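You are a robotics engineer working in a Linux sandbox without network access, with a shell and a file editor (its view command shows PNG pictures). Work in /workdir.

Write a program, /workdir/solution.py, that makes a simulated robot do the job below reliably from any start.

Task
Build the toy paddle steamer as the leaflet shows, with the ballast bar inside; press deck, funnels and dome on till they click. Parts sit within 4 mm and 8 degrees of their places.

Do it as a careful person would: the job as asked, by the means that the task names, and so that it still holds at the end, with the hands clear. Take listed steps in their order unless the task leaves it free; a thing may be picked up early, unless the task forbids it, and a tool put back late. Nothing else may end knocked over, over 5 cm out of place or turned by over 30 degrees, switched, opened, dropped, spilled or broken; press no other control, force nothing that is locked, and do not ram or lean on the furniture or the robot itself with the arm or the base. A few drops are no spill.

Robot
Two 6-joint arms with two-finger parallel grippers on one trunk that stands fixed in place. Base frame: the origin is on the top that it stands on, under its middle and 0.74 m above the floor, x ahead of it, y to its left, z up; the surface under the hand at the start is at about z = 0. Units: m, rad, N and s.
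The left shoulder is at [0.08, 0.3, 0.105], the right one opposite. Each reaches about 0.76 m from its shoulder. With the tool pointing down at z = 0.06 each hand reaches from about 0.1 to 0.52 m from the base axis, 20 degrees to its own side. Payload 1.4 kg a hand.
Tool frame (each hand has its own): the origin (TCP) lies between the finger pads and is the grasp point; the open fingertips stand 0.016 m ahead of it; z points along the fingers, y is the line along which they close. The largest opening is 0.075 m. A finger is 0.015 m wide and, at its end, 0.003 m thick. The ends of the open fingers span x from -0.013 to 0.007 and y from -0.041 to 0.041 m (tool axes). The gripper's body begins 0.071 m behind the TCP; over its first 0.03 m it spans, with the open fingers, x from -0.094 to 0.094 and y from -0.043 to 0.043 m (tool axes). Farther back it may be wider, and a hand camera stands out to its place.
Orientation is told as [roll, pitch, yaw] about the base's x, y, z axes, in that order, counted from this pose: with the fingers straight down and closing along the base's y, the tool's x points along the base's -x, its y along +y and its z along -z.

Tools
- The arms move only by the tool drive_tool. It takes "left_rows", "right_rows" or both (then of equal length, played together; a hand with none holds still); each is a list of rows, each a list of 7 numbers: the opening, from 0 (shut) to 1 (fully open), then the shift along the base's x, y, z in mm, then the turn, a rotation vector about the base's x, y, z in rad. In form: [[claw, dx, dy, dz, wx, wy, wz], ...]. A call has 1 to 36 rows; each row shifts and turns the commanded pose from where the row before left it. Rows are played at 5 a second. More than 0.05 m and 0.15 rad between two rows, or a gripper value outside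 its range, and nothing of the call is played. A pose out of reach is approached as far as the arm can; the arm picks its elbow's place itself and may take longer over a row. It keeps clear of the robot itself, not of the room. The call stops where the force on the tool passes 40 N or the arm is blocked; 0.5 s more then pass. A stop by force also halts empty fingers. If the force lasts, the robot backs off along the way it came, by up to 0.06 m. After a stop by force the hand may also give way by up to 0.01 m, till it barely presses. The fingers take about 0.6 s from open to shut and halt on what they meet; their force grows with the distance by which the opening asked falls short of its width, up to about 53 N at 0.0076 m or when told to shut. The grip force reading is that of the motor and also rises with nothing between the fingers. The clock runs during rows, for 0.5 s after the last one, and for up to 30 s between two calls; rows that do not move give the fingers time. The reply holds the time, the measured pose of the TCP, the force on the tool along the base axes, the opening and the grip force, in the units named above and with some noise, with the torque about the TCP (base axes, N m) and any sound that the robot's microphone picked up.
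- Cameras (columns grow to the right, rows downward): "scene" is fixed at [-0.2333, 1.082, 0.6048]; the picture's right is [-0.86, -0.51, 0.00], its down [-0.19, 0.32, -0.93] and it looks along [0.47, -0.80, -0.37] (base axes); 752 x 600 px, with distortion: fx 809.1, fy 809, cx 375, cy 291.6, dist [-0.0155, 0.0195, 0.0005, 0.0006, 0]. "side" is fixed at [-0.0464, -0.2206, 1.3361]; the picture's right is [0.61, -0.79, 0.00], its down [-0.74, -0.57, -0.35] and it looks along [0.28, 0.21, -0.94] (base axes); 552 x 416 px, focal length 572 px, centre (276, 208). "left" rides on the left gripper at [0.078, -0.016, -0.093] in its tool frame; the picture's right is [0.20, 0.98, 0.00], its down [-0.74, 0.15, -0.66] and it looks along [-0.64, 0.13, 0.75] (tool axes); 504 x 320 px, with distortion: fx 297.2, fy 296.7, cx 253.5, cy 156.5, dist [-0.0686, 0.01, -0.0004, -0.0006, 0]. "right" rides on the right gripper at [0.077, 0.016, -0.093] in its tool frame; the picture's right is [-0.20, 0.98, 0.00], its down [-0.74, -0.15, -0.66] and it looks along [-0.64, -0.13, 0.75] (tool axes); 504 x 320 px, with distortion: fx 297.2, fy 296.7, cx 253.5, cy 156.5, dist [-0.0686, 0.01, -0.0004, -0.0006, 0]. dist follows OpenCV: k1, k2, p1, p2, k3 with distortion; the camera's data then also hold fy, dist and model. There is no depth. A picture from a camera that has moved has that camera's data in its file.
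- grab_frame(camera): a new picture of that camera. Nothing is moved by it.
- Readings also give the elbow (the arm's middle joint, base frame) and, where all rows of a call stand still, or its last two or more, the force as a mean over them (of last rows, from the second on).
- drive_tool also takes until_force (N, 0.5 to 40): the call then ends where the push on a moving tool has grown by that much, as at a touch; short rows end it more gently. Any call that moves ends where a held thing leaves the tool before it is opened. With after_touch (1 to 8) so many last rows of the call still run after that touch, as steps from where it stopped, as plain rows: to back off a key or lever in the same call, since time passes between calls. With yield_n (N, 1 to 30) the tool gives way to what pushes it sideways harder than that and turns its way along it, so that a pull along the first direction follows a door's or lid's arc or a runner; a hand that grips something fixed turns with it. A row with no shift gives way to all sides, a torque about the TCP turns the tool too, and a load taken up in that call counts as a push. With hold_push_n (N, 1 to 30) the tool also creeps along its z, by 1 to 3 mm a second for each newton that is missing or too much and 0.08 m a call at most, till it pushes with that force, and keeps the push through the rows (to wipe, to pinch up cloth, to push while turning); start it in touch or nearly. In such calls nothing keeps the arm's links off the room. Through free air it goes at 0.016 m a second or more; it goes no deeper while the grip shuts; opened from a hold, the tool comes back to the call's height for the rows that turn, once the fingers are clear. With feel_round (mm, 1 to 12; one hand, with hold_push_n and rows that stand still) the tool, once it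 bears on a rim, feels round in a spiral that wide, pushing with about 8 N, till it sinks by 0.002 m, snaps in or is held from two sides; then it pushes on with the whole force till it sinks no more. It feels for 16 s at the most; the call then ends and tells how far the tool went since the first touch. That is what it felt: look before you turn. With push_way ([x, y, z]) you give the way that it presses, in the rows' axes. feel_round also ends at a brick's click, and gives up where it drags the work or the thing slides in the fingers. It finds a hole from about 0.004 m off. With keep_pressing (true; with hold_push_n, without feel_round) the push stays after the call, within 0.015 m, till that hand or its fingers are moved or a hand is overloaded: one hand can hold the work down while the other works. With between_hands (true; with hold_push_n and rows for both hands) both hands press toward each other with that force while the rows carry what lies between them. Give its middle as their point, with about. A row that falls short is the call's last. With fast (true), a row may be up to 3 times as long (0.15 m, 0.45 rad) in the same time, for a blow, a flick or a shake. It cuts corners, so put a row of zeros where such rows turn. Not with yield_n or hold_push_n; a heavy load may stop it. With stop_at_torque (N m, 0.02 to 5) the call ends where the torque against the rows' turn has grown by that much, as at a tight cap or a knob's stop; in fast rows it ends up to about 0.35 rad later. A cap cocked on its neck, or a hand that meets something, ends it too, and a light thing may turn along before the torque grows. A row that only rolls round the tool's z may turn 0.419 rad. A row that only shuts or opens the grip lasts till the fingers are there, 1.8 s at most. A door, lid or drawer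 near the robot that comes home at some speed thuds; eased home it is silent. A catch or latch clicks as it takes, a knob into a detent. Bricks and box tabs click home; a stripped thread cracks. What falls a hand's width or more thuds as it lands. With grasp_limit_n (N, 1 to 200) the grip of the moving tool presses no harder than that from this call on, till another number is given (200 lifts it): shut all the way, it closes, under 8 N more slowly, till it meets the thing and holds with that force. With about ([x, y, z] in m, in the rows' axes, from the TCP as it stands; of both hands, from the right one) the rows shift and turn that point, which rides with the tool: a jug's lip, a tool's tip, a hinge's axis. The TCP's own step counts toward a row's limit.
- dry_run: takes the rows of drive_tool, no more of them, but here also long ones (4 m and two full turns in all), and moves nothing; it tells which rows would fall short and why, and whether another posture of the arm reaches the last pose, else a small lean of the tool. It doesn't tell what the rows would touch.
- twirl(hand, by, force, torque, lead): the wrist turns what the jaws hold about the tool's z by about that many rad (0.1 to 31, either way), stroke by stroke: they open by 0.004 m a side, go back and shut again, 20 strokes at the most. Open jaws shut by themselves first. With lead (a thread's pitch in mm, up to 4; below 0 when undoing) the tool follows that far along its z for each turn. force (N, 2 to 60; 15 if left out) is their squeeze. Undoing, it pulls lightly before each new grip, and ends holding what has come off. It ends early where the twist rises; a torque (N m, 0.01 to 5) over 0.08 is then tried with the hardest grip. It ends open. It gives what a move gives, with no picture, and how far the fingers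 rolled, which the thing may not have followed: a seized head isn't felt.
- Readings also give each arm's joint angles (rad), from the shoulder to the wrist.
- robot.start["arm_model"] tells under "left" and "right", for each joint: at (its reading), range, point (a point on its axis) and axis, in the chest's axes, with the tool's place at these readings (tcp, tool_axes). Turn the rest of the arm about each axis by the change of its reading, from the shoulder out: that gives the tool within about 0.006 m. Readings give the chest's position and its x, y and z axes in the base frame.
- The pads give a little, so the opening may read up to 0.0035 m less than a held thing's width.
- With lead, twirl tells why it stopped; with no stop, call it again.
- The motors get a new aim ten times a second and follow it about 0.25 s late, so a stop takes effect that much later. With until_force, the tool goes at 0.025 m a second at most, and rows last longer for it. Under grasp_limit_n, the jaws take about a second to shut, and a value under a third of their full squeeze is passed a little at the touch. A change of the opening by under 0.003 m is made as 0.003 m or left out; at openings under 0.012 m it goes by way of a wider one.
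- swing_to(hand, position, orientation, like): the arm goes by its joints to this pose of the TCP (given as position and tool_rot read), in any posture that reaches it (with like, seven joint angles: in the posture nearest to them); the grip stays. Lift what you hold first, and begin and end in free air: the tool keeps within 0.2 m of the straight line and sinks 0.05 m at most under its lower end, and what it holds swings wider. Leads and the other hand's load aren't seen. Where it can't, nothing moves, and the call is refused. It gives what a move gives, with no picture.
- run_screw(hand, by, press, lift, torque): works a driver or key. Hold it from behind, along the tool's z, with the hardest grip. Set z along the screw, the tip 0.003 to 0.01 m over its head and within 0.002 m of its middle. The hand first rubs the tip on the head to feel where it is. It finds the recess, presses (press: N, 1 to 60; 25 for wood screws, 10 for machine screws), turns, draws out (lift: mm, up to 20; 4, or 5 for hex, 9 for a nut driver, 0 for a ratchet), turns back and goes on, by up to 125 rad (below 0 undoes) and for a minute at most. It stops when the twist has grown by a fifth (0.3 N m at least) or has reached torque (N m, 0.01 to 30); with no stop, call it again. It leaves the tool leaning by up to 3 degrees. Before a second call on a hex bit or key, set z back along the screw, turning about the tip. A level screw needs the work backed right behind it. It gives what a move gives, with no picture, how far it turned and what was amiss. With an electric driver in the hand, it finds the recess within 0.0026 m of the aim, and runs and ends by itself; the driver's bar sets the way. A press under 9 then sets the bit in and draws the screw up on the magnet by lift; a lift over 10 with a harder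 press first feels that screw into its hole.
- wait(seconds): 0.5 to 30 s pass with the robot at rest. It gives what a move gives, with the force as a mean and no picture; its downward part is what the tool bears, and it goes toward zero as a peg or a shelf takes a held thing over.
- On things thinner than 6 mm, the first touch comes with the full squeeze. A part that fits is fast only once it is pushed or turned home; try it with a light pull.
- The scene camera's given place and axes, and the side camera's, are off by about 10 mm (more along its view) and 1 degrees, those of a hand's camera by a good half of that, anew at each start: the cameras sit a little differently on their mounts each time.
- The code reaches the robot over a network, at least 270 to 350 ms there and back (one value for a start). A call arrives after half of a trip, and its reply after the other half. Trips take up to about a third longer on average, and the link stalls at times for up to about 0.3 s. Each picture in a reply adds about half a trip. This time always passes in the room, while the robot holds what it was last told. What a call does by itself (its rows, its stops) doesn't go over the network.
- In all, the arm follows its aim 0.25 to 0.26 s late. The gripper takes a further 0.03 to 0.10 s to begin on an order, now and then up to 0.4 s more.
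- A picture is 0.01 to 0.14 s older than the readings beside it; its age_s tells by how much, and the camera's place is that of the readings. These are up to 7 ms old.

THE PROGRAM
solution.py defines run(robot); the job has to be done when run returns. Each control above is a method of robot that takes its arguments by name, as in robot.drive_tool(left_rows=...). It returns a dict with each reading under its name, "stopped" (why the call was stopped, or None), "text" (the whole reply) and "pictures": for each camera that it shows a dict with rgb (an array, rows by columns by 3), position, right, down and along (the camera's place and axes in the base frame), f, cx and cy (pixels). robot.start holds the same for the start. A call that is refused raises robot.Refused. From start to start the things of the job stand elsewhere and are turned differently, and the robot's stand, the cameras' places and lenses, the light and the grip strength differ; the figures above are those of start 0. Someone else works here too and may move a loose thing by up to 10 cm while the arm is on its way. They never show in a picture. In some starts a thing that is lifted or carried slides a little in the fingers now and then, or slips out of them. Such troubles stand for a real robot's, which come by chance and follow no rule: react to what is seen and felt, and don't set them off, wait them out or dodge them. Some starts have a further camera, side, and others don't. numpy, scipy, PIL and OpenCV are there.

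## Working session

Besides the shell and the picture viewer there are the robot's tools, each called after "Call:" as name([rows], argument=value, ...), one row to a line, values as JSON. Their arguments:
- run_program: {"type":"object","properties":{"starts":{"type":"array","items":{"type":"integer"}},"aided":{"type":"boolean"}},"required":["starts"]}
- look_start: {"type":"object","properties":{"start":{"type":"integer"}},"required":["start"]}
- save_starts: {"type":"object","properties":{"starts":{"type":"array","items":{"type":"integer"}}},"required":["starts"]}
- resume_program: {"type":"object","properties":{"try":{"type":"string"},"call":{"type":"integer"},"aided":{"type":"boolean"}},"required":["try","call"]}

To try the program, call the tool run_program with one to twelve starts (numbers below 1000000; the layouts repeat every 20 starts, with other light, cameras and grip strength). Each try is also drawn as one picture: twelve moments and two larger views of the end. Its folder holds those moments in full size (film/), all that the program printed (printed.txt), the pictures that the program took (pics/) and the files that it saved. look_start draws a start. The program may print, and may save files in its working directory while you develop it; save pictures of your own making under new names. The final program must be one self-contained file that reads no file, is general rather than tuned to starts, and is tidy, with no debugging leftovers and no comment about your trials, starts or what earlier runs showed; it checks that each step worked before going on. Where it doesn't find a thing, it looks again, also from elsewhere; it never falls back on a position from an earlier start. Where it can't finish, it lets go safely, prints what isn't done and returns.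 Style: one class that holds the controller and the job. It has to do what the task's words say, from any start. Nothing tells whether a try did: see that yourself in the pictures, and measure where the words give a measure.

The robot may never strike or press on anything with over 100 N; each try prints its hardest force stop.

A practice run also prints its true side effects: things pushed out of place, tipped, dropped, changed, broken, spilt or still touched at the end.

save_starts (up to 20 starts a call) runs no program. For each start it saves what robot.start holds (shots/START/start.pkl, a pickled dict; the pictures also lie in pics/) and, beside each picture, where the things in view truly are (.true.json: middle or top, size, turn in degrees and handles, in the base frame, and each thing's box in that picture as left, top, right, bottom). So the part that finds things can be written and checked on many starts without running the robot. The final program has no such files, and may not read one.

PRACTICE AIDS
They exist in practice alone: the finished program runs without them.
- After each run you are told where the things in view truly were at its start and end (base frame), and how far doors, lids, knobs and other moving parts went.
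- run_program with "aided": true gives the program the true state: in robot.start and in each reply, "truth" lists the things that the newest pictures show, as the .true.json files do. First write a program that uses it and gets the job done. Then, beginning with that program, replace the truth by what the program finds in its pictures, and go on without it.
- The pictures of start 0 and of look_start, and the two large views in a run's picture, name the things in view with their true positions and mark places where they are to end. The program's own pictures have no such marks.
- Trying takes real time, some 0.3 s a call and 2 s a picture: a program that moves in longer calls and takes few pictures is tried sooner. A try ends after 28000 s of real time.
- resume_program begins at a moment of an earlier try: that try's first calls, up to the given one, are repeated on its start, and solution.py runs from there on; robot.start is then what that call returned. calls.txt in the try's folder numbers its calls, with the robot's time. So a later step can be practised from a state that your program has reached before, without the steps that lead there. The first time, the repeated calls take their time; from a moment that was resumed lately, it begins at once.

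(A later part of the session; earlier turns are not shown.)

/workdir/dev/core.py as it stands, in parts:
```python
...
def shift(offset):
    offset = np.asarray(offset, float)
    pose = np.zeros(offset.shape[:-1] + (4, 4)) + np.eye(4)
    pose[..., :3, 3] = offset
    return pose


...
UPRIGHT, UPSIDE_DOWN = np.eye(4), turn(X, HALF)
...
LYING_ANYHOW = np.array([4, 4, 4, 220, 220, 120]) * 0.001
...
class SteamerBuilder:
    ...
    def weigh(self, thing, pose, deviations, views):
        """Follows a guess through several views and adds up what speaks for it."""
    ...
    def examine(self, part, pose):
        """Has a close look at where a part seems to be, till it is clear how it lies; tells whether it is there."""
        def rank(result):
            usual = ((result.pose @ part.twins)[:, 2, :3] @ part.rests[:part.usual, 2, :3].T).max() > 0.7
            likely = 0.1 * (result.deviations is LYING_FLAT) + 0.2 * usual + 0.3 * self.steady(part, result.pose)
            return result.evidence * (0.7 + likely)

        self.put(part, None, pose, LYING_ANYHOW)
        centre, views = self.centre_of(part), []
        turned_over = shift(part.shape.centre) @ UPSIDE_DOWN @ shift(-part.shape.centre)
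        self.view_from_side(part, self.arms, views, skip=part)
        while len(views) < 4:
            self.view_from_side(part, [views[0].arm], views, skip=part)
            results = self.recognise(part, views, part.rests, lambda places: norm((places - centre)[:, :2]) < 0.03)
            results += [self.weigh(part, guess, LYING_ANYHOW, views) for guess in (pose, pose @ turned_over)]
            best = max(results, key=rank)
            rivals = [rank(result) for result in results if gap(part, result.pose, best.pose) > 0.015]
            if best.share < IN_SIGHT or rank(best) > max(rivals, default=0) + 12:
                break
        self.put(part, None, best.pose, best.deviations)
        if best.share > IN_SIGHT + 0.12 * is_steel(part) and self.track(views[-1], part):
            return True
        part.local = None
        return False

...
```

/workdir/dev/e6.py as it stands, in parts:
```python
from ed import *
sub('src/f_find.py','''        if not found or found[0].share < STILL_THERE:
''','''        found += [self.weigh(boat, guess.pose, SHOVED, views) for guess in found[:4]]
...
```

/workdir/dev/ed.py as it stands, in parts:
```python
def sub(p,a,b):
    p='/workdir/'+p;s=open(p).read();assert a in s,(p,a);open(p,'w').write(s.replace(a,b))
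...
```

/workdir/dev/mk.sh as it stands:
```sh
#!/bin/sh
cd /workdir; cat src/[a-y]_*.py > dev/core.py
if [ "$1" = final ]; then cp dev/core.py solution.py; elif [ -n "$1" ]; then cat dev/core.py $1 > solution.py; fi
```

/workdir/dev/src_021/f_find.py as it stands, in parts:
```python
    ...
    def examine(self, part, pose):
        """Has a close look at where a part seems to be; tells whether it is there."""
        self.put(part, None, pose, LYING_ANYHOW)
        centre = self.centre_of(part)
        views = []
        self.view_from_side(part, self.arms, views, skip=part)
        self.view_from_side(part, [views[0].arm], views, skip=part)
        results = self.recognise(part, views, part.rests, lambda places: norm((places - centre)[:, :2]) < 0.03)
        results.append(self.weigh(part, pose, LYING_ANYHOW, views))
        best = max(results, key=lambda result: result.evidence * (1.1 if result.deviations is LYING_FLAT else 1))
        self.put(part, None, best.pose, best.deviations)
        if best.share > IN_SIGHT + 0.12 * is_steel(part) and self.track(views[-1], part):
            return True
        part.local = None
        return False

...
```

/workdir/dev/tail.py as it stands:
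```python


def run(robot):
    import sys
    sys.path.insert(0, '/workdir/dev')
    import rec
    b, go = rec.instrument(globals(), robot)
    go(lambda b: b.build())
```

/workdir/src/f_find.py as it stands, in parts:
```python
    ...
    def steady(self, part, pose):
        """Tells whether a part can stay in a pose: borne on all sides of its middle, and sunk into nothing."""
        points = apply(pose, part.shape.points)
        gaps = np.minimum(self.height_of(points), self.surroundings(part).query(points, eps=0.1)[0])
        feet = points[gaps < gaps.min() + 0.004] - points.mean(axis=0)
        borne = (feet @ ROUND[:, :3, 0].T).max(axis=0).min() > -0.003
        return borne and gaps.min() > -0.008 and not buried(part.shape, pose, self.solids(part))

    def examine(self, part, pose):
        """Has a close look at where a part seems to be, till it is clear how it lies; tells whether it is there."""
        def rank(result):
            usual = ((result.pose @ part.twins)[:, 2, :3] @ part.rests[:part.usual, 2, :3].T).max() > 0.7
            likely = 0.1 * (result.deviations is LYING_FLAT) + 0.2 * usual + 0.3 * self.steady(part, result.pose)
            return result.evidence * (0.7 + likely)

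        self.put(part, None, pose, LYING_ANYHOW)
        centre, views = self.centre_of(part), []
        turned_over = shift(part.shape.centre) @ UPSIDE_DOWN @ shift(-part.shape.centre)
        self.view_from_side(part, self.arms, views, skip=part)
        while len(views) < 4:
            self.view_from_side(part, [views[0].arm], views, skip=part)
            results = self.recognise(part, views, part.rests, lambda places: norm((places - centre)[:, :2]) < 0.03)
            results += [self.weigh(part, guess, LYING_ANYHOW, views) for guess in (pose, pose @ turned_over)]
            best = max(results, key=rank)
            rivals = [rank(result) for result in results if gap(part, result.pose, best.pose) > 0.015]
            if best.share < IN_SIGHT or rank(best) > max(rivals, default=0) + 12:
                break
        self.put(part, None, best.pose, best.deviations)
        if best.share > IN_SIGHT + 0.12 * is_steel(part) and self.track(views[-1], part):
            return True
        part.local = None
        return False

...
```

```bash
cd /workdir/dev && export OMP_NUM_THREADS=1 && pkill -f exm.py; grep -n "centres" core.py | head -5; python - <<'E'
from ed import *
sub('src/f_find.py','''        turned_over = shift(part.shape.centre) @ UPSIDE_DOWN @ shift(-part.shape.centre)
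''','''        turned_over = shift(part.shape.centres[0]) @ UPSIDE_DOWN @ shift(-part.shape.centres[0])
''')
sub('src/f_find.py','''            results += [self.weigh(part, guess, LYING_ANYHOW, views) for guess in (pose, pose @ turned_over)]
''','''            results.append(self.weigh(part, pose, LYING_ANYHOW, views))
            results.append(self.weigh(part, max(results, key=rank).pose @ turned_over, LYING_ANYHOW, views))
''')
E
sh mk.sh; (python exm.py 026 > /tmp/e1.txt 2>&1; python exm.py 025 >> /tmp/e1.txt 2>&1 ) & python exm.py 02[34] > /tmp/e2.txt 2>&1; wait; cat /tmp/e1.txt /tmp/e2.txt
```

```text
175:    centres, radii = [values[:-1] for values in hand_balls(opening)]
176:    placed, rooms = apply(forward(side, q), centres * [1, side, 1]), []
364:                  centres=np.array([p.centre for p in pieces]),
477:        centres, radii = hand_balls(hold.width + 0.002)
480:            free = (own.query(apply(tools, centres))[0] > radii).all(axis=1)
026_start109 deck 165 now more | was True  [357.8 37.1 27.1] y-104 t180 truth [357. 37. 78.] y-104 t0 
026_start109 deck 181 now True [358.  37.  77.] 0 steady True | was True  [358.1 37.3 26.7] y-104 t180 truth [357. 37. 78.] y-104 t0 
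026_start109 deck 187 now True [357.  36.  77.] 0 steady True | was True  [356.9 36.2 27.3] y-104 t180 truth [357. 37. 78.] y-104 t0 
026_start110 deck 176 now False | was True  [332. 121.2 27.6] y-88 t180 truth [331. 121. 78.] y-88 t0 
026_start110 deck 190 now True [333. 121.  77.] 0 steady True | was True  [332.8 121.5 27.3] y-88 t180 truth [331. 121. 78.] y-88 t0 
026_start110 deck 238 now True [332. 119.  77.] 0 steady True | was True  [331.8 118.8 27.6] y-88 t180 truth [330. 119. 78.] y-89 t0 
026_start116 roof 400 now True [250.  83.  15.] 172 steady True | was True  [250.6 84.2 26.7] y-94 t8 truth [250. 83. 15.] y-94 t172 
026_start116 roof 413 now True [250.  83.  15.] 172 steady True | was True  [250.3 84.1 26. ] y-94 t8 truth [250. 83. 15.] y-94 t172 
026_start116 roof 841 now True [271. 144.  14.] 172 steady True | was True  [270.4 146.5 26.2] y-87 t8 truth [270. 146. 15.] y-87 t172 
026_start116 roof 855 now True [270. 144.  15.] 172 steady True | was True  [270.2 146.1 26.3] y-87 t8 truth [270. 146. 15.] y-87 t172 
026_start116 roof 861 now True [270. 144.  15.] 172 steady True | was True  [269.8 146. 27.1] y-87 t8 truth [270. 146. 15.] y-87 t172 
026_start116 roof 879 now True [270. 145.  15.] 172 steady True | was True  [269.2 145. 24.2] y-86 t10 truth [270. 146. 15.] y-87 t172 
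026_start116 roof 885 now more | was True  [270.4 145.7 25.8] y-87 t8 truth [270. 146. 15.] y-87 t172 
026_start116 roof 921 now True [270. 144.  14.] 172 steady True | was True  [270.5 145.9 25.8] y-87 t8 truth [270. 146. 15.] y-87 t172 
026_start116 roof 927 now True [270. 144.  15.] 172 steady True | was True  [270.1 146. 26.8] y-87 t8 truth [270. 146. 15.] y-87 t172 
026_start116 roof 943 now True [270. 144.  16.] 172 steady True | was True  [269.5 145.9 27.4] y-87 t8 truth [270. 146. 15.] y-87 t172 
025_start91 barrel 245 now True [ 394. -443.   15.] 1 steady False | was True  [ 394.1 -442.8 15.3] y0 t1 truth [ 394. -443. 13.] y153 t0 
025_start95 barrel 727 now True [ 199. -334.   14.] 2 steady False | was True  [ 198.8 -334.7 14.9] y-0 t2 truth [ 200. -334. 13.] y82 t0 
025_start97 rear funnel 418 now True [ 489. -338.   10.] 90 steady False | was True  [ 489.4 -338.4 10.3] y144 t90 truth [ 489. -338. 11.] y-36 t90 
023_start71 barrel 360 now True [ 394. -443.   15.] 1 steady False | was True  [ 393.7 -442.6 15.1] y0 t1 truth [ 394. -443. 13.] y153 t0 
023_start77 ballast bar 58 now more | was True  [159.2 66.9 20.6] y142 t163 truth [159. 69. 16.] y142 t15 
023_start77 paddle wheel 99 now True [221. 177.  35.] 86 steady True | was True  [219. 179.5 37.3] y90 t90 truth [220. 179. 36.] y-90 t11 
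024_start83 ballast bar 56 now True [311. 346.  13.] 161 steady False | was True  [310.6 344.6 4.2] y27 t53 truth [312. 344. 16.] y25 t23 
024_start84 barrel 245 now True [ 152. -234.   16.] 1 steady False | was True  [ 152.1 -233.7 16.2] y-0 t1 truth [ 151. -232. 13.] y31 t0 
024_start87 ballast bar 56 now True [195. 386.  11.] 82 steady True | was True  [196.4 386.2 9.1] y99 t90 truth [195. 387. 10.] y99 t90 
024_start89 ballast bar 60 now True [231. 129.  18.] 173 steady True | was True  [231.3 129.3 16.9] y22 t2 truth [232. 130. 17.] y19 t0 
024_start90 barrel 259 now True [ 203. -172.   15.] 1 steady False | was True  [ 203.5 -171.9 14.9] y0 t1 truth [ 204. -172. 13.] y-84 t0 
```

```bash
cd /workdir/dev && export OMP_NUM_THREADS=1 && python - <<'E'
from ed import *
sub('src/f_find.py','''            results.append(self.weigh(part, max(results, key=rank).pose @ turned_over, LYING_ANYHOW, views))
''','''            best = max(results, key=rank)
            results.append(self.weigh(part, best.pose @ turned_over, best.deviations, views))
''')
sub('src/f_find.py','gaps < gaps.min() + 0.004]','gaps < max(gaps.min(), 0) + 0.004]')
E
sh mk.sh; (python exm.py 026 > /tmp/e1.txt 2>&1; python exm.py 025 >> /tmp/e1.txt 2>&1 ) & python exm.py 02[34] > /tmp/e2.txt 2>&1; wait; cat /tmp/e1.txt /tmp/e2.txt | grep -v "116 roof"
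```

```text
026_start109 deck 165 now more | was True  [357.8 37.1 27.1] y-104 t180 truth [357. 37. 78.] y-104 t0 
026_start109 deck 181 now True [358.  37.  77.] 0 steady True | was True  [358.1 37.3 26.7] y-104 t180 truth [357. 37. 78.] y-104 t0 
026_start109 deck 187 now True [357.  36.  77.] 0 steady True | was True  [356.9 36.2 27.3] y-104 t180 truth [357. 37. 78.] y-104 t0 
026_start110 deck 176 now False | was True  [332. 121.2 27.6] y-88 t180 truth [331. 121. 78.] y-88 t0 
026_start110 deck 190 now True [333. 121.  77.] 0 steady True | was True  [332.8 121.5 27.3] y-88 t180 truth [331. 121. 78.] y-88 t0 
026_start110 deck 238 now True [332. 119.  77.] 0 steady True | was True  [331.8 118.8 27.6] y-88 t180 truth [330. 119. 78.] y-89 t0 
023_start77 ballast bar 58 now more | was True  [159.2 66.9 20.6] y142 t163 truth [159. 69. 16.] y142 t15 
023_start77 paddle wheel 99 now True [221. 177.  35.] 86 steady True | was True  [219. 179.5 37.3] y90 t90 truth [220. 179. 36.] y-90 t11 
024_start83 ballast bar 56 now True [311. 346.  13.] 161 steady False | was True  [310.6 344.6 4.2] y27 t53 truth [312. 344. 16.] y25 t23 
024_start89 ballast bar 60 now True [231. 129.  18.] 173 steady True | was True  [231.3 129.3 16.9] y22 t2 truth [232. 130. 17.] y19 t0 
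```

```bash
cd /workdir && sh dev/mk.sh dev/tail.py && cp -r src dev/src_029 && du -sh runs; df -h /workdir | tail -1
```

```text
13G	runs
/dev/vda        252G   15G   67G  18% /
```

Call:
run_program(starts=[123,124,125,126,127,128,129,130,131,132,133,141], aided=true)

```text
start 123: the program ran to its end; ended at 2775 s after 1552 calls; force stops 0; side effects: none; picture: runs/029_start123/film.png
truly, at the start (base frame, m): ballast bar middle [0.312, 0.344, 0.016], turned 25.0 degrees; paddle wheel middle [0.22, 0.179, 0.036], turned -90.0 degrees; toy cabin middle [0.315, 0.25, 0.023], turned -90.0 degrees; cabin roof middle [0.415, -0.22, 0.03], turned -90.0 degrees; toy wheelhouse middle [0.166, -0.291, 0.028], turned 31.0 degrees; toy lifebuoy middle [0.249, -0.385, 0.012], turned 143.0 degrees; toy barrel middle [0.162, -0.409, 0.01], turned 173.0 degrees; toy mast middle [0.225, -0.21, 0.049], turned -90.0 degrees; toy deck middle [0.415, 0.215, 0.04], turned -90.0 degrees; toy funnel middle [0.359, 0.009, 0.02], turned 88.0 degrees; toy funnel middle [0.403, 0.022, 0.02], turned -28.0 degrees; wheelhouse dome middle [0.471, -0.33, 0.016], turned 110.0 degrees; yellow t-shirt middle [0.274, 0.514, 0.032], its own corners (two of the hem, then the upper outer ends) [[0.185, 0.506, 0.002], [0.259, 0.519, 0.001], [0.318, 0.416, 0.001], [0.215, 0.59, 0.001]], the middle of its top edge [0.361, 0.491, 0.002], 22% lying open; toy hull middle [0.295, -0.019, 0.037], turned -90.0 degrees; grey work board middle [0.315, -0.02, 0.02], turned -90.0 degrees; paddle steamer leaflet middle [0.565, -0.02, 0.133], turned -90.0 degrees
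truly, at the end (base frame, m): ballast bar middle [0.297, -0.01, 0.023], turned -89.0 degrees; paddle wheel middle [0.299, 0.114, 0.043], turned -89.0 degrees; toy cabin middle [0.298, -0.016, 0.063], turned -89.0 degrees; cabin roof middle [0.299, -0.015, 0.088], turned -89.0 degrees; toy wheelhouse middle [0.299, -0.051, 0.105], turned -179.0 degrees; toy lifebuoy middle [0.297, 0.058, 0.054], turned -89.0 degrees; toy barrel middle [0.299, -0.084, 0.062], turned -89.0 degrees; toy mast middle [0.3, -0.128, 0.087], turned -44.0 degrees; toy deck middle [0.298, -0.01, 0.068], turned -89.0 degrees; toy funnel middle [0.298, 0.024, 0.108], turned -29.0 degrees; toy funnel middle [0.298, -0.016, 0.108], turned 105.0 degrees; wheelhouse dome middle [0.299, -0.051, 0.125], turned -141.0 degrees; yellow t-shirt middle [0.274, 0.514, 0.032], its own corners (two of the hem, then the upper outer ends) [[0.185, 0.506, 0.002], [0.259, 0.519, 0.001], [0.318, 0.416, 0.001], [0.215, 0.59, 0.001]], the middle of its top edge [0.361, 0.491, 0.002], 22% lying open
Mishap: the barrel does not go into its place
Mishap: the barrel does not go into its place
Mishap: the barrel does not go into its place
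Mishap: the boat is not where it was
The steamer is built.
calls 1552 real 5512 cpu 210 sim 2774.6 MB 321

start 124: the program ran to its end; ended at 1913 s after 944 calls; force stops 0; side effects: none; picture: runs/029_start124/film.png
truly, at the start (base frame, m): ballast bar middle [0.206, 0.197, 0.017], turned -105.0 degrees; paddle wheel middle [0.22, 0.279, 0.036], turned -90.0 degrees; toy cabin middle [0.275, 0.382, 0.023], turned 85.0 degrees; cabin roof middle [0.415, -0.12, 0.03], turned -90.0 degrees; toy wheelhouse middle [0.197, -0.247, 0.028], turned 178.0 degrees; toy lifebuoy middle [0.258, -0.295, 0.01], turned -159.0 degrees; toy barrel middle [0.151, -0.232, 0.013], turned 31.0 degrees; toy mast middle [0.225, -0.11, 0.049], turned -90.0 degrees; toy deck middle [0.415, 0.315, 0.04], turned -90.0 degrees; toy funnel middle [0.371, -0.208, 0.02], turned -144.0 degrees; toy funnel middle [0.387, -0.03, 0.02], turned -161.0 degrees; wheelhouse dome middle [0.474, -0.262, 0.015], turned 51.0 degrees; paddle steamer leaflet middle [0.569, 0.191, 0.133], turned -91.0 degrees; grey work board middle [0.315, 0.08, 0.02], turned -90.0 degrees; toy hull middle [0.295, 0.081, 0.037], turned -90.0 degrees; yellow t-shirt middle [0.274, 0.614, 0.032], its own corners (two of the hem, then the upper outer ends) [[0.185, 0.606, 0.002], [0.259, 0.619, 0.001], [0.318, 0.516, 0.001], [0.215, 0.69, 0.001]], the middle of its top edge [0.361, 0.591, 0.002], 22% lying open
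truly, at the end (base frame, m): ballast bar middle [0.298, 0.1, 0.023], turned 86.0 degrees; paddle wheel middle [0.304, 0.224, 0.043], turned 87.0 degrees; toy cabin middle [0.298, 0.096, 0.063], turned -93.0 degrees; cabin roof middle [0.298, 0.096, 0.088], turned -94.0 degrees; toy wheelhouse middle [0.295, 0.06, 0.105], turned 176.0 degrees; toy lifebuoy middle [0.302, 0.169, 0.054], turned -56.0 degrees; toy barrel middle [0.294, 0.027, 0.062], turned -150.0 degrees; toy mast middle [0.292, -0.017, 0.087], turned 57.0 degrees; toy deck middle [0.298, 0.101, 0.068], turned -93.0 degrees; toy funnel middle [0.298, 0.095, 0.108], turned -153.0 degrees; toy funnel middle [0.3, 0.135, 0.108], turned 166.0 degrees; wheelhouse dome middle [0.295, 0.06, 0.125], turned 133.0 degrees; yellow t-shirt middle [0.274, 0.614, 0.032], its own corners (two of the hem, then the upper outer ends) [[0.185, 0.606, 0.002], [0.259, 0.619, 0.001], [0.318, 0.516, 0.001], [0.215, 0.69, 0.001]], the middle of its top edge [0.361, 0.591, 0.002], 22% lying open; paddle steamer leaflet middle [0.569, 0.191, 0.133], turned -91.0 degrees; toy hull middle [0.298, 0.095, 0.037], turned -93.0 degrees; grey work board middle [0.315, 0.08, 0.02], turned -90.0 degrees
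Mishap: the ballast bar does not go into its place
Mishap: the ballast bar does not go into its place
The steamer is built.
calls 944 real 3598 cpu 116 sim 1912.9 MB 336

start 125: the program ran to its end; ended at 1197 s after 620 calls; force stops 0; side effects: none; picture: runs/029_start125/film.png
truly, at the start (base frame, m): ballast bar middle [0.282, 0.226, 0.017], turned -25.0 degrees; paddle wheel middle [0.27, 0.129, 0.036], turned -90.0 degrees; toy cabin middle [0.225, -0.006, 0.023], turned -73.0 degrees; cabin roof middle [0.465, -0.27, 0.03], turned -90.0 degrees; toy wheelhouse middle [0.414, -0.409, 0.028], turned -169.0 degrees; toy lifebuoy middle [0.256, -0.405, 0.014], turned 149.0 degrees; toy barrel middle [0.293, -0.347, 0.022], turned 74.0 degrees; toy mast middle [0.275, -0.26, 0.049], turned -90.0 degrees; toy deck middle [0.427, 0.205, 0.04], turned -14.0 degrees; toy funnel middle [0.447, -0.185, 0.02], turned -99.0 degrees; toy funnel middle [0.392, -0.271, 0.02], turned -178.0 degrees; wheelhouse dome middle [0.349, -0.403, 0.018], turned -122.0 degrees; yellow t-shirt middle [0.324, 0.464, 0.032], its own corners (two of the hem, then the upper outer ends) [[0.235, 0.456, 0.002], [0.309, 0.469, 0.001], [0.368, 0.366, 0.001], [0.265, 0.54, 0.001]], the middle of its top edge [0.411, 0.441, 0.002], 22% lying open; toy hull middle [0.345, -0.069, 0.037], turned -90.0 degrees; grey work board middle [0.365, -0.07, 0.02], turned -90.0 degrees; paddle steamer leaflet middle [0.615, -0.07, 0.133], turned -90.0 degrees
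truly, at the end (base frame, m): ballast bar middle [0.344, -0.06, 0.023], turned -90.0 degrees; paddle wheel middle [0.343, 0.064, 0.043], turned -90.0 degrees; toy cabin middle [0.345, -0.065, 0.063], turned -90.0 degrees; cabin roof middle [0.344, -0.065, 0.088], turned -90.0 degrees; toy wheelhouse middle [0.344, -0.101, 0.105], turned 0.0 degrees; toy lifebuoy middle [0.344, 0.009, 0.054], turned 75.0 degrees; toy barrel middle [0.345, -0.134, 0.062], turned 180.0 degrees; toy mast middle [0.345, -0.178, 0.087], turned 61.0 degrees; toy deck middle [0.344, -0.06, 0.068], turned -90.0 degrees; toy funnel middle [0.344, -0.026, 0.108], turned -165.0 degrees; toy funnel middle [0.345, -0.066, 0.108], turned -155.0 degrees; wheelhouse dome middle [0.344, -0.101, 0.125], turned -77.0 degrees; yellow t-shirt middle [0.324, 0.464, 0.032], its own corners (two of the hem, then the upper outer ends) [[0.235, 0.456, 0.002], [0.309, 0.469, 0.001], [0.368, 0.366, 0.001], [0.265, 0.54, 0.001]], the middle of its top edge [0.411, 0.441, 0.002], 22% lying open; toy hull middle [0.345, -0.066, 0.037], turned -90.0 degrees
The steamer is built.
calls 620 real 2188 cpu 91 sim 1196.8 MB 327

start 126: the program ran to its end; ended at 1798 s after 894 calls; force stops 0; side effects: none; picture: runs/029_start126/film.png
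truly, at the start (base frame, m): ballast bar middle [0.423, 0.18, 0.017], turned 98.0 degrees; paddle wheel middle [0.22, 0.179, 0.036], turned -90.0 degrees; toy cabin middle [0.148, 0.295, 0.02], turned 99.0 degrees; cabin roof middle [0.415, -0.22, 0.03], turned -90.0 degrees; toy wheelhouse middle [0.434, -0.403, 0.023], turned -104.0 degrees; toy lifebuoy middle [0.179, -0.354, 0.014], turned -147.0 degrees; toy barrel middle [0.176, 0.066, 0.022], turned -75.0 degrees; toy mast middle [0.225, -0.21, 0.049], turned -90.0 degrees; toy deck middle [0.332, 0.279, 0.04], turned 112.0 degrees; toy funnel middle [0.369, 0.073, 0.02], turned 53.0 degrees; toy funnel middle [0.364, -0.104, 0.02], turned -97.0 degrees; wheelhouse dome middle [0.322, -0.376, 0.018], turned 167.0 degrees; yellow t-shirt middle [0.274, 0.514, 0.032], its own corners (two of the hem, then the upper outer ends) [[0.185, 0.506, 0.002], [0.259, 0.519, 0.001], [0.318, 0.416, 0.001], [0.215, 0.59, 0.001]], the middle of its top edge [0.361, 0.491, 0.002], 22% lying open; toy hull middle [0.295, -0.019, 0.037], turned -90.0 degrees; grey work board middle [0.315, -0.02, 0.02], turned -90.0 degrees; paddle steamer leaflet middle [0.565, -0.02, 0.133], turned -90.0 degrees
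truly, at the end (base frame, m): ballast bar middle [0.291, -0.011, 0.023], turned 89.0 degrees; paddle wheel middle [0.29, 0.113, 0.043], turned -90.0 degrees; toy cabin middle [0.291, -0.016, 0.063], turned -90.0 degrees; cabin roof middle [0.292, -0.017, 0.088], turned -89.0 degrees; toy wheelhouse middle [0.292, -0.053, 0.105], turned 90.0 degrees; toy lifebuoy middle [0.291, 0.057, 0.054], turned -27.0 degrees; toy barrel middle [0.291, -0.086, 0.062], turned -45.0 degrees; toy mast middle [0.293, -0.128, 0.087], turned 151.0 degrees; toy deck middle [0.291, -0.011, 0.068], turned -90.0 degrees; toy funnel middle [0.291, -0.017, 0.108], turned -74.0 degrees; toy funnel middle [0.291, 0.023, 0.108], turned -104.0 degrees; wheelhouse dome middle [0.292, -0.053, 0.125], turned 166.0 degrees; yellow t-shirt middle [0.274, 0.514, 0.032], its own corners (two of the hem, then the upper outer ends) [[0.185, 0.506, 0.002], [0.259, 0.519, 0.001], [0.318, 0.416, 0.001], [0.215, 0.59, 0.001]], the middle of its top edge [0.361, 0.491, 0.002], 22% lying open
Mishap: the deck has shifted in the fingers
Mishap: the deck cannot be put down the way it is held
Mishap: the rear funnel is not where it was
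The steamer is built.
calls 894 real 3233 cpu 142 sim 1797.8 MB 338

start 127: the program ran to its end; ended at 1366 s after 713 calls; force stops 0; side effects: none; picture: runs/029_start127/film.png
truly, at the start (base frame, m): ballast bar middle [0.195, 0.387, 0.01], turned 99.0 degrees; paddle wheel middle [0.27, 0.229, 0.036], turned -90.0 degrees; toy cabin middle [0.474, 0.26, 0.023], turned 99.0 degrees; cabin roof middle [0.465, -0.17, 0.03], turned -90.0 degrees; toy wheelhouse middle [0.195, -0.179, 0.023], turned -169.0 degrees; toy lifebuoy middle [0.379, -0.338, 0.011], turned -13.0 degrees; toy barrel middle [0.292, -0.299, 0.022], turned 124.0 degrees; toy mast middle [0.275, -0.16, 0.049], turned -90.0 degrees; toy deck middle [0.201, 0.096, 0.038], turned -46.0 degrees; toy funnel middle [0.464, -0.02, 0.02], turned 169.0 degrees; toy funnel middle [0.334, -0.264, 0.02], turned -63.0 degrees; wheelhouse dome middle [0.503, -0.298, 0.018], turned 5.0 degrees; grey work board middle [0.365, 0.03, 0.02], turned -90.0 degrees; yellow t-shirt middle [0.324, 0.564, 0.032], its own corners (two of the hem, then the upper outer ends) [[0.235, 0.556, 0.002], [0.309, 0.569, 0.001], [0.368, 0.466, 0.001], [0.265, 0.64, 0.001]], the middle of its top edge [0.411, 0.541, 0.002], 22% lying open; toy hull middle [0.345, 0.031, 0.037], turned -90.0 degrees; paddle steamer leaflet middle [0.624, -0.035, 0.133], turned -90.0 degrees
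truly, at the end (base frame, m): ballast bar middle [0.344, 0.039, 0.023], turned 89.0 degrees; paddle wheel middle [0.343, 0.164, 0.043], turned -90.0 degrees; toy cabin middle [0.344, 0.035, 0.063], turned -90.0 degrees; cabin roof middle [0.345, 0.035, 0.088], turned -90.0 degrees; toy wheelhouse middle [0.345, -0.001, 0.105], turned 180.0 degrees; toy lifebuoy middle [0.345, 0.108, 0.054], turned 150.0 degrees; toy barrel middle [0.344, -0.035, 0.062], turned 64.0 degrees; toy mast middle [0.344, -0.079, 0.087], turned -75.0 degrees; toy deck middle [0.345, 0.039, 0.068], turned -90.0 degrees; toy funnel middle [0.345, 0.073, 0.108], turned 179.0 degrees; toy funnel middle [0.345, 0.033, 0.108], turned 153.0 degrees; wheelhouse dome middle [0.345, -0.001, 0.125], turned -175.0 degrees; yellow t-shirt middle [0.324, 0.564, 0.032], its own corners (two of the hem, then the upper outer ends) [[0.235, 0.556, 0.002], [0.309, 0.569, 0.001], [0.368, 0.466, 0.001], [0.265, 0.64, 0.001]], the middle of its top edge [0.411, 0.541, 0.002], 22% lying open
The steamer is built.
calls 713 real 2579 cpu 106 sim 1366.2 MB 341

start 128: the program ran to its end; ended at 1591 s after 781 calls; force stops 0; side effects: none; picture: runs/029_start128/film.png
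truly, at the start (base frame, m): ballast bar middle [0.216, 0.323, 0.017], turned -69.0 degrees; paddle wheel middle [0.22, 0.179, 0.036], turned -90.0 degrees; toy cabin middle [0.324, 0.224, 0.023], turned 107.0 degrees; cabin roof middle [0.415, -0.22, 0.03], turned -90.0 degrees; toy wheelhouse middle [0.349, -0.361, 0.028], turned 158.0 degrees; toy lifebuoy middle [0.212, -0.375, 0.014], turned 59.0 degrees; toy barrel middle [0.258, -0.262, 0.022], turned -54.0 degrees; toy mast middle [0.225, -0.21, 0.049], turned -90.0 degrees; toy deck middle [0.434, 0.312, 0.04], turned -98.0 degrees; toy funnel middle [0.425, -0.034, 0.02], turned -172.0 degrees; toy funnel middle [0.416, -0.116, 0.02], turned -23.0 degrees; wheelhouse dome middle [0.426, -0.386, 0.016], turned -156.0 degrees; yellow t-shirt middle [0.274, 0.514, 0.032], its own corners (two of the hem, then the upper outer ends) [[0.185, 0.506, 0.002], [0.259, 0.519, 0.001], [0.318, 0.416, 0.001], [0.215, 0.59, 0.001]], the middle of its top edge [0.361, 0.491, 0.002], 22% lying open; toy hull middle [0.295, -0.019, 0.037], turned -90.0 degrees; brown work board middle [0.502, -0.14, -0.087], turned -90.0 degrees; paddle steamer leaflet middle [0.57, -0.039, 0.133], turned -90.0 degrees
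truly, at the end (base frame, m): ballast bar middle [0.294, -0.011, 0.023], turned 90.0 degrees; paddle wheel middle [0.294, 0.114, 0.043], turned -90.0 degrees; toy cabin middle [0.294, -0.015, 0.063], turned -89.0 degrees; cabin roof middle [0.295, -0.016, 0.088], turned -89.0 degrees; toy wheelhouse middle [0.296, -0.051, 0.105], turned -179.0 degrees; toy lifebuoy middle [0.294, 0.058, 0.054], turned -15.0 degrees; toy barrel middle [0.295, -0.085, 0.062], turned 66.0 degrees; toy mast middle [0.295, -0.129, 0.087], turned 150.0 degrees; toy deck middle [0.295, -0.011, 0.068], turned -90.0 degrees; toy funnel middle [0.294, 0.023, 0.108], turned 90.0 degrees; toy funnel middle [0.295, -0.017, 0.108], turned -31.0 degrees; wheelhouse dome middle [0.296, -0.051, 0.125], turned -6.0 degrees; yellow t-shirt middle [0.274, 0.514, 0.032], its own corners (two of the hem, then the upper outer ends) [[0.185, 0.506, 0.002], [0.259, 0.519, 0.001], [0.318, 0.416, 0.001], [0.215, 0.59, 0.001]], the middle of its top edge [0.361, 0.491, 0.002], 22% lying open
Mishap: something is in the way of the left hand
The steamer is built.
calls 781 real 2782 cpu 114 sim 1591.2 MB 340

start 129: the program ran to its end; ended at 2335 s after 1355 calls; force stops 0; side effects: none; picture: runs/029_start129/film.png
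truly, at the start (base frame, m): ballast bar middle [0.232, 0.13, 0.017], turned 19.0 degrees; paddle wheel middle [0.27, 0.229, 0.036], turned -90.0 degrees; toy cabin middle [0.311, 0.341, 0.023], turned 51.0 degrees; cabin roof middle [0.465, -0.17, 0.03], turned -90.0 degrees; toy wheelhouse middle [0.533, -0.33, 0.024], turned 38.0 degrees; toy lifebuoy middle [0.207, -0.339, 0.01], turned 18.0 degrees; toy barrel middle [0.232, -0.226, 0.022], turned -141.0 degrees; toy mast middle [0.275, -0.16, 0.049], turned -90.0 degrees; toy deck middle [0.438, 0.258, 0.04], turned 81.0 degrees; toy funnel middle [0.555, -0.227, 0.011], turned 103.0 degrees; toy funnel middle [0.454, -0.018, 0.02], turned -133.0 degrees; wheelhouse dome middle [0.285, -0.281, 0.018], turned -32.0 degrees; grey work board middle [0.365, 0.03, 0.02], turned -90.0 degrees; yellow t-shirt middle [0.324, 0.564, 0.032], its own corners (two of the hem, then the upper outer ends) [[0.235, 0.556, 0.002], [0.309, 0.569, 0.001], [0.368, 0.466, 0.001], [0.265, 0.64, 0.001]], the middle of its top edge [0.411, 0.541, 0.002], 22% lying open; toy hull middle [0.345, 0.031, 0.037], turned -90.0 degrees; paddle steamer leaflet middle [0.615, 0.03, 0.133], turned -90.0 degrees
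truly, at the end (base frame, m): ballast bar middle [0.344, 0.041, 0.023], turned -91.0 degrees; paddle wheel middle [0.342, 0.165, 0.043], turned -89.0 degrees; toy cabin middle [0.343, 0.037, 0.063], turned -90.0 degrees; cabin roof middle [0.344, 0.037, 0.088], turned -89.0 degrees; toy wheelhouse middle [0.344, 0.001, 0.105], turned 91.0 degrees; toy lifebuoy middle [0.343, 0.11, 0.054], turned 140.0 degrees; toy barrel middle [0.344, -0.033, 0.062], turned -170.0 degrees; toy mast middle [0.344, -0.077, 0.087], turned 46.0 degrees; toy deck middle [0.344, 0.041, 0.068], turned -90.0 degrees; toy funnel middle [0.344, 0.035, 0.108], turned -74.0 degrees; toy funnel middle [0.343, 0.075, 0.108], turned 170.0 degrees; wheelhouse dome middle [0.344, 0.001, 0.125], turned -49.0 degrees; yellow t-shirt middle [0.324, 0.564, 0.032], its own corners (two of the hem, then the upper outer ends) [[0.235, 0.556, 0.002], [0.309, 0.569, 0.001], [0.368, 0.466, 0.001], [0.265, 0.64, 0.001]], the middle of its top edge [0.411, 0.541, 0.002], 22% lying open
Mishap: the dome has shifted in the fingers
Mishap: the dome does not go into its place
Mishap: the dome does not go into its place
The steamer is built.
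calls 1355 real 4497 cpu 155 sim 2335.3 MB 343

start 130: the program ran to its end; ended at 1850 s after 957 calls; force stops 0; side effects: none; picture: runs/029_start130/film.png
truly, at the start (base frame, m): ballast bar middle [0.236, 0.444, 0.017], turned -80.0 degrees; paddle wheel middle [0.27, 0.329, 0.036], turned -90.0 degrees; toy cabin middle [0.339, 0.444, 0.023], turned 89.0 degrees; cabin roof middle [0.465, -0.07, 0.03], turned -90.0 degrees; toy wheelhouse middle [0.32, -0.177, 0.028], turned -138.0 degrees; toy lifebuoy middle [0.211, -0.241, 0.01], turned -94.0 degrees; toy barrel middle [0.204, -0.172, 0.013], turned -84.0 degrees; toy mast middle [0.275, -0.06, 0.049], turned -90.0 degrees; toy deck middle [0.48, 0.434, 0.04], turned -166.0 degrees; toy funnel middle [0.323, -0.067, 0.02], turned 135.0 degrees; toy funnel middle [0.479, 0.021, 0.02], turned 148.0 degrees; wheelhouse dome middle [0.461, -0.241, 0.015], turned 70.0 degrees; grey work board middle [0.365, 0.13, 0.02], turned -90.0 degrees; toy hull middle [0.345, 0.131, 0.037], turned -90.0 degrees; paddle steamer leaflet middle [0.619, 0.109, 0.133], turned -91.0 degrees; yellow t-shirt middle [0.324, 0.664, 0.032], its own corners (two of the hem, then the upper outer ends) [[0.235, 0.656, 0.002], [0.309, 0.669, 0.001], [0.368, 0.566, 0.001], [0.265, 0.74, 0.001]], the middle of its top edge [0.411, 0.641, 0.002], 22% lying open
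truly, at the end (base frame, m): ballast bar middle [0.343, 0.142, 0.023], turned 89.0 degrees; paddle wheel middle [0.344, 0.266, 0.043], turned 90.0 degrees; toy cabin middle [0.343, 0.137, 0.063], turned -91.0 degrees; cabin roof middle [0.343, 0.137, 0.088], turned -89.0 degrees; toy wheelhouse middle [0.344, 0.101, 0.105], turned 89.0 degrees; toy lifebuoy middle [0.344, 0.212, 0.054], turned 26.0 degrees; toy barrel middle [0.343, 0.068, 0.062], turned 109.0 degrees; toy mast middle [0.342, 0.024, 0.087], turned 134.0 degrees; toy deck middle [0.343, 0.142, 0.068], turned -90.0 degrees; toy funnel middle [0.343, 0.176, 0.108], turned -102.0 degrees; toy funnel middle [0.343, 0.136, 0.108], turned -151.0 degrees; wheelhouse dome middle [0.344, 0.101, 0.125], turned -122.0 degrees; yellow t-shirt middle [0.324, 0.664, 0.032], its own corners (two of the hem, then the upper outer ends) [[0.235, 0.656, 0.002], [0.309, 0.669, 0.001], [0.368, 0.566, 0.001], [0.265, 0.74, 0.001]], the middle of its top edge [0.411, 0.641, 0.002], 22% lying open; toy hull middle [0.343, 0.137, 0.037], turned -90.0 degrees; grey work board middle [0.365, 0.13, 0.02], turned -90.0 degrees
Mishap: something is in the way of the right hand
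Mishap: the boat is not where it was
Mishap: the wheelhouse has shifted in the fingers
Mishap: something is in the way of the right hand
The steamer is built.
calls 957 real 3356 cpu 123 sim 1849.6 MB 343

start 131: the program ran to its end; ended at 1611 s after 797 calls; force stops 0; side effects: none; picture: runs/029_start131/film.png
truly, at the start (base frame, m): ballast bar middle [0.268, 0.213, 0.017], turned -96.0 degrees; paddle wheel middle [0.22, 0.129, 0.036], turned -90.0 degrees; toy cabin middle [0.158, 0.019, 0.022], turned -120.0 degrees; cabin roof middle [0.415, -0.27, 0.03], turned -90.0 degrees; toy wheelhouse middle [0.461, -0.452, 0.019], turned -163.0 degrees; toy lifebuoy middle [0.15, -0.416, 0.01], turned 22.0 degrees; toy barrel middle [0.394, -0.443, 0.013], turned 153.0 degrees; toy mast middle [0.225, -0.26, 0.049], turned -90.0 degrees; toy deck middle [0.422, 0.244, 0.04], turned 105.0 degrees; toy funnel middle [0.37, -0.14, 0.02], turned 121.0 degrees; toy funnel middle [0.383, -0.097, 0.02], turned 153.0 degrees; wheelhouse dome middle [0.236, -0.408, 0.018], turned -26.0 degrees; yellow t-shirt middle [0.274, 0.464, 0.032], its own corners (two of the hem, then the upper outer ends) [[0.185, 0.456, 0.002], [0.259, 0.469, 0.001], [0.318, 0.366, 0.001], [0.215, 0.54, 0.001]], the middle of its top edge [0.361, 0.441, 0.002], 22% lying open; toy hull middle [0.295, -0.069, 0.037], turned -90.0 degrees; grey work board middle [0.315, -0.07, 0.02], turned -90.0 degrees; paddle steamer leaflet middle [0.565, -0.07, 0.133], turned -90.0 degrees
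truly, at the end (base frame, m): ballast bar middle [0.299, -0.06, 0.023], turned -87.0 degrees; paddle wheel middle [0.291, 0.065, 0.043], turned -86.0 degrees; toy cabin middle [0.3, -0.065, 0.063], turned -86.0 degrees; cabin roof middle [0.299, -0.064, 0.088], turned -85.0 degrees; toy wheelhouse middle [0.303, -0.1, 0.105], turned 4.0 degrees; toy lifebuoy middle [0.295, 0.009, 0.054], turned -169.0 degrees; toy barrel middle [0.304, -0.134, 0.062], turned 35.0 degrees; toy mast middle [0.306, -0.177, 0.087], turned -73.0 degrees; toy deck middle [0.299, -0.06, 0.068], turned -86.0 degrees; toy funnel middle [0.299, -0.066, 0.108], turned -149.0 degrees; toy funnel middle [0.297, -0.026, 0.108], turned -148.0 degrees; wheelhouse dome middle [0.303, -0.1, 0.125], turned -81.0 degrees; yellow t-shirt middle [0.274, 0.464, 0.032], its own corners (two of the hem, then the upper outer ends) [[0.185, 0.456, 0.002], [0.259, 0.469, 0.001], [0.318, 0.366, 0.001], [0.215, 0.54, 0.001]], the middle of its top edge [0.361, 0.441, 0.002], 22% lying open; toy hull middle [0.299, -0.065, 0.037], turned -86.0 degrees; grey work board middle [0.315, -0.07, 0.02], turned -90.0 degrees
Mishap: the boat is not where it was
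Mishap: the boat is not where it was
Not on, or not heard to click: rear funnel
calls 797 real 2991 cpu 112 sim 1610.8 MB 331

start 132: the program ran to its end; ended at 2124 s after 1012 calls; force stops 0; side effects: none; picture: runs/029_start132/film.png
truly, at the start (base frame, m): ballast bar middle [0.235, 0.349, 0.017], turned -70.0 degrees; paddle wheel middle [0.22, 0.229, 0.036], turned -90.0 degrees; toy cabin middle [0.315, 0.3, 0.023], turned -90.0 degrees; cabin roof middle [0.415, -0.17, 0.03], turned -90.0 degrees; toy wheelhouse middle [0.274, -0.306, 0.028], turned -87.0 degrees; toy lifebuoy middle [0.15, -0.223, 0.01], turned 148.0 degrees; toy barrel middle [0.232, -0.031, 0.022], turned -92.0 degrees; toy mast middle [0.225, -0.16, 0.049], turned -90.0 degrees; toy deck middle [0.474, 0.333, 0.039], turned -41.0 degrees; toy funnel middle [0.387, 0.051, 0.02], turned -40.0 degrees; toy funnel middle [0.282, -0.243, 0.02], turned 55.0 degrees; wheelhouse dome middle [0.166, -0.297, 0.018], turned 75.0 degrees; grey work board middle [0.315, 0.03, 0.02], turned -90.0 degrees; yellow t-shirt middle [0.274, 0.564, 0.032], its own corners (two of the hem, then the upper outer ends) [[0.185, 0.556, 0.002], [0.259, 0.569, 0.001], [0.318, 0.466, 0.001], [0.215, 0.64, 0.001]], the middle of its top edge [0.361, 0.541, 0.002], 22% lying open; paddle steamer leaflet middle [0.565, 0.03, 0.133], turned -90.0 degrees; toy hull middle [0.295, 0.031, 0.037], turned -90.0 degrees
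truly, at the end (base frame, m): ballast bar middle [0.294, 0.041, 0.023], turned 90.0 degrees; paddle wheel middle [0.294, 0.166, 0.043], turned -89.0 degrees; toy cabin middle [0.294, 0.037, 0.063], turned -89.0 degrees; cabin roof middle [0.295, 0.037, 0.088], turned -90.0 degrees; toy wheelhouse middle [0.295, 0.001, 0.105], turned 90.0 degrees; toy lifebuoy middle [0.294, 0.111, 0.054], turned -29.0 degrees; toy barrel middle [0.295, -0.032, 0.062], turned -62.0 degrees; toy mast middle [0.296, -0.076, 0.087], turned 59.0 degrees; toy deck middle [0.294, 0.042, 0.068], turned -90.0 degrees; toy funnel middle [0.294, 0.076, 0.108], turned 134.0 degrees; toy funnel middle [0.295, 0.036, 0.108], turned -150.0 degrees; wheelhouse dome middle [0.295, 0.001, 0.125], turned 30.0 degrees; yellow t-shirt middle [0.274, 0.564, 0.032], its own corners (two of the hem, then the upper outer ends) [[0.185, 0.556, 0.002], [0.259, 0.569, 0.001], [0.318, 0.466, 0.001], [0.215, 0.64, 0.001]], the middle of its top edge [0.361, 0.541, 0.002], 22% lying open
Mishap: the left arm stopped: stopped in row 6 (left hand): the held thing left the tool; the commanded pose is now the measured one
Mishap: the rear funnel is not between the fingers
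Mishap: the boat is not where it was
Mishap: the boat is not where it was
Mishap: the rear funnel is not between the fingers
Mishap: the boat is not where it was
Mishap: the front funnel cannot be put down the way it is held
Mishap: the front funnel cannot be put down the way it is held
The steamer is built.
calls 1012 real 3631 cpu 165 sim 2124.1 MB 344

start 133: the program ran to its end; ended at 1617 s after 808 calls; force stops 0; side effects: none; picture: runs/029_start133/film.png
truly, at the start (base frame, m): ballast bar middle [0.263, 0.354, 0.017], turned -90.0 degrees; paddle wheel middle [0.27, 0.279, 0.036], turned -90.0 degrees; toy cabin middle [0.28, 0.437, 0.023], turned 177.0 degrees; cabin roof middle [0.465, -0.12, 0.03], turned -90.0 degrees; toy wheelhouse middle [0.202, -0.256, 0.025], turned 28.0 degrees; toy lifebuoy middle [0.321, -0.289, 0.011], turned 172.0 degrees; toy barrel middle [0.462, -0.313, 0.01], turned -174.0 degrees; toy mast middle [0.275, -0.11, 0.049], turned -90.0 degrees; toy deck middle [0.514, 0.403, 0.04], turned 8.0 degrees; toy funnel middle [0.424, 0.031, 0.02], turned 156.0 degrees; toy funnel middle [0.451, 0.139, 0.02], turned 157.0 degrees; wheelhouse dome middle [0.521, -0.224, 0.016], turned -81.0 degrees; grey work board middle [0.365, 0.08, 0.02], turned -90.0 degrees; toy hull middle [0.345, 0.081, 0.037], turned -90.0 degrees; paddle steamer leaflet middle [0.621, 0.07, 0.133], turned -91.0 degrees; yellow t-shirt middle [0.324, 0.614, 0.032], its own corners (two of the hem, then the upper outer ends) [[0.235, 0.606, 0.002], [0.309, 0.619, 0.001], [0.368, 0.516, 0.001], [0.265, 0.69, 0.001]], the middle of its top edge [0.411, 0.591, 0.002], 22% lying open
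truly, at the end (base frame, m): ballast bar middle [0.345, 0.089, 0.023], turned -90.0 degrees; paddle wheel middle [0.345, 0.213, 0.043], turned 90.0 degrees; toy cabin middle [0.345, 0.084, 0.063], turned -89.0 degrees; cabin roof middle [0.345, 0.084, 0.088], turned -89.0 degrees; toy wheelhouse middle [0.346, 0.048, 0.105], turned 91.0 degrees; toy lifebuoy middle [0.344, 0.158, 0.054], turned -103.0 degrees; toy mast middle [0.345, -0.029, 0.087], turned 60.0 degrees; toy deck middle [0.344, 0.089, 0.068], turned -90.0 degrees; toy funnel middle [0.344, 0.123, 0.108], turned -30.0 degrees; toy funnel middle [0.345, 0.083, 0.108], turned -179.0 degrees; wheelhouse dome middle [0.346, 0.048, 0.125], turned -6.0 degrees; yellow t-shirt middle [0.324, 0.614, 0.032], its own corners (two of the hem, then the upper outer ends) [[0.235, 0.606, 0.002], [0.309, 0.619, 0.001], [0.368, 0.516, 0.001], [0.265, 0.69, 0.001]], the middle of its top edge [0.411, 0.591, 0.002], 22% lying open; grey work board middle [0.365, 0.08, 0.02], turned -90.0 degrees; toy hull middle [0.344, 0.083, 0.037], turned -90.0 degrees
The steamer is built.
calls 808 real 2984 cpu 115 sim 1617.2 MB 342

start 141: the program ran to its end; ended at 1470 s after 754 calls; force stops 0; side effects: none; picture: runs/029_start141/film.png
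truly, at the start (base frame, m): ballast bar middle [0.411, 0.377, 0.017], turned 155.0 degrees; paddle wheel middle [0.22, 0.329, 0.036], turned -90.0 degrees; toy cabin middle [0.189, 0.443, 0.023], turned 118.0 degrees; cabin roof middle [0.415, -0.07, 0.03], turned -90.0 degrees; toy wheelhouse middle [0.284, -0.193, 0.028], turned 83.0 degrees; toy lifebuoy middle [0.152, -0.229, 0.01], turned 20.0 degrees; toy barrel middle [0.342, -0.203, 0.022], turned 156.0 degrees; toy mast middle [0.225, -0.06, 0.049], turned -90.0 degrees; toy deck middle [0.454, 0.451, 0.04], turned 175.0 degrees; toy funnel middle [0.397, 0.026, 0.02], turned 37.0 degrees; toy funnel middle [0.437, 0.145, 0.02], turned -95.0 degrees; wheelhouse dome middle [0.461, -0.237, 0.016], turned 97.0 degrees; grey work board middle [0.315, 0.13, 0.02], turned -90.0 degrees; toy hull middle [0.295, 0.131, 0.037], turned -90.0 degrees; paddle steamer leaflet middle [0.573, 0.107, 0.133], turned -90.0 degrees; yellow t-shirt middle [0.274, 0.664, 0.032], its own corners (two of the hem, then the upper outer ends) [[0.185, 0.656, 0.002], [0.259, 0.669, 0.001], [0.318, 0.566, 0.001], [0.215, 0.74, 0.001]], the middle of its top edge [0.361, 0.641, 0.002], 22% lying open
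truly, at the end (base frame, m): ballast bar middle [0.296, 0.14, 0.023], turned 89.0 degrees; paddle wheel middle [0.296, 0.264, 0.043], turned -90.0 degrees; toy cabin middle [0.296, 0.134, 0.063], turned -90.0 degrees; cabin roof middle [0.296, 0.135, 0.088], turned -90.0 degrees; toy wheelhouse middle [0.296, 0.099, 0.105], turned 90.0 degrees; toy lifebuoy middle [0.296, 0.208, 0.054], turned 141.0 degrees; toy barrel middle [0.295, 0.066, 0.062], turned -9.0 degrees; toy mast middle [0.295, 0.022, 0.087], turned -90.0 degrees; toy deck middle [0.296, 0.14, 0.068], turned -90.0 degrees; toy funnel middle [0.296, 0.174, 0.108], turned -101.0 degrees; toy funnel middle [0.296, 0.134, 0.108], turned -122.0 degrees; wheelhouse dome middle [0.296, 0.099, 0.125], turned -81.0 degrees; yellow t-shirt middle [0.274, 0.664, 0.032], its own corners (two of the hem, then the upper outer ends) [[0.185, 0.656, 0.002], [0.259, 0.669, 0.001], [0.318, 0.566, 0.001], [0.215, 0.74, 0.001]], the middle of its top edge [0.361, 0.641, 0.002], 22% lying open; toy hull middle [0.296, 0.134, 0.037], turned -90.0 degrees; grey work board middle [0.315, 0.13, 0.02], turned -90.0 degrees
The steamer is built.
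calls 754 real 2617 cpu 101 sim 1469.6 MB 320
```

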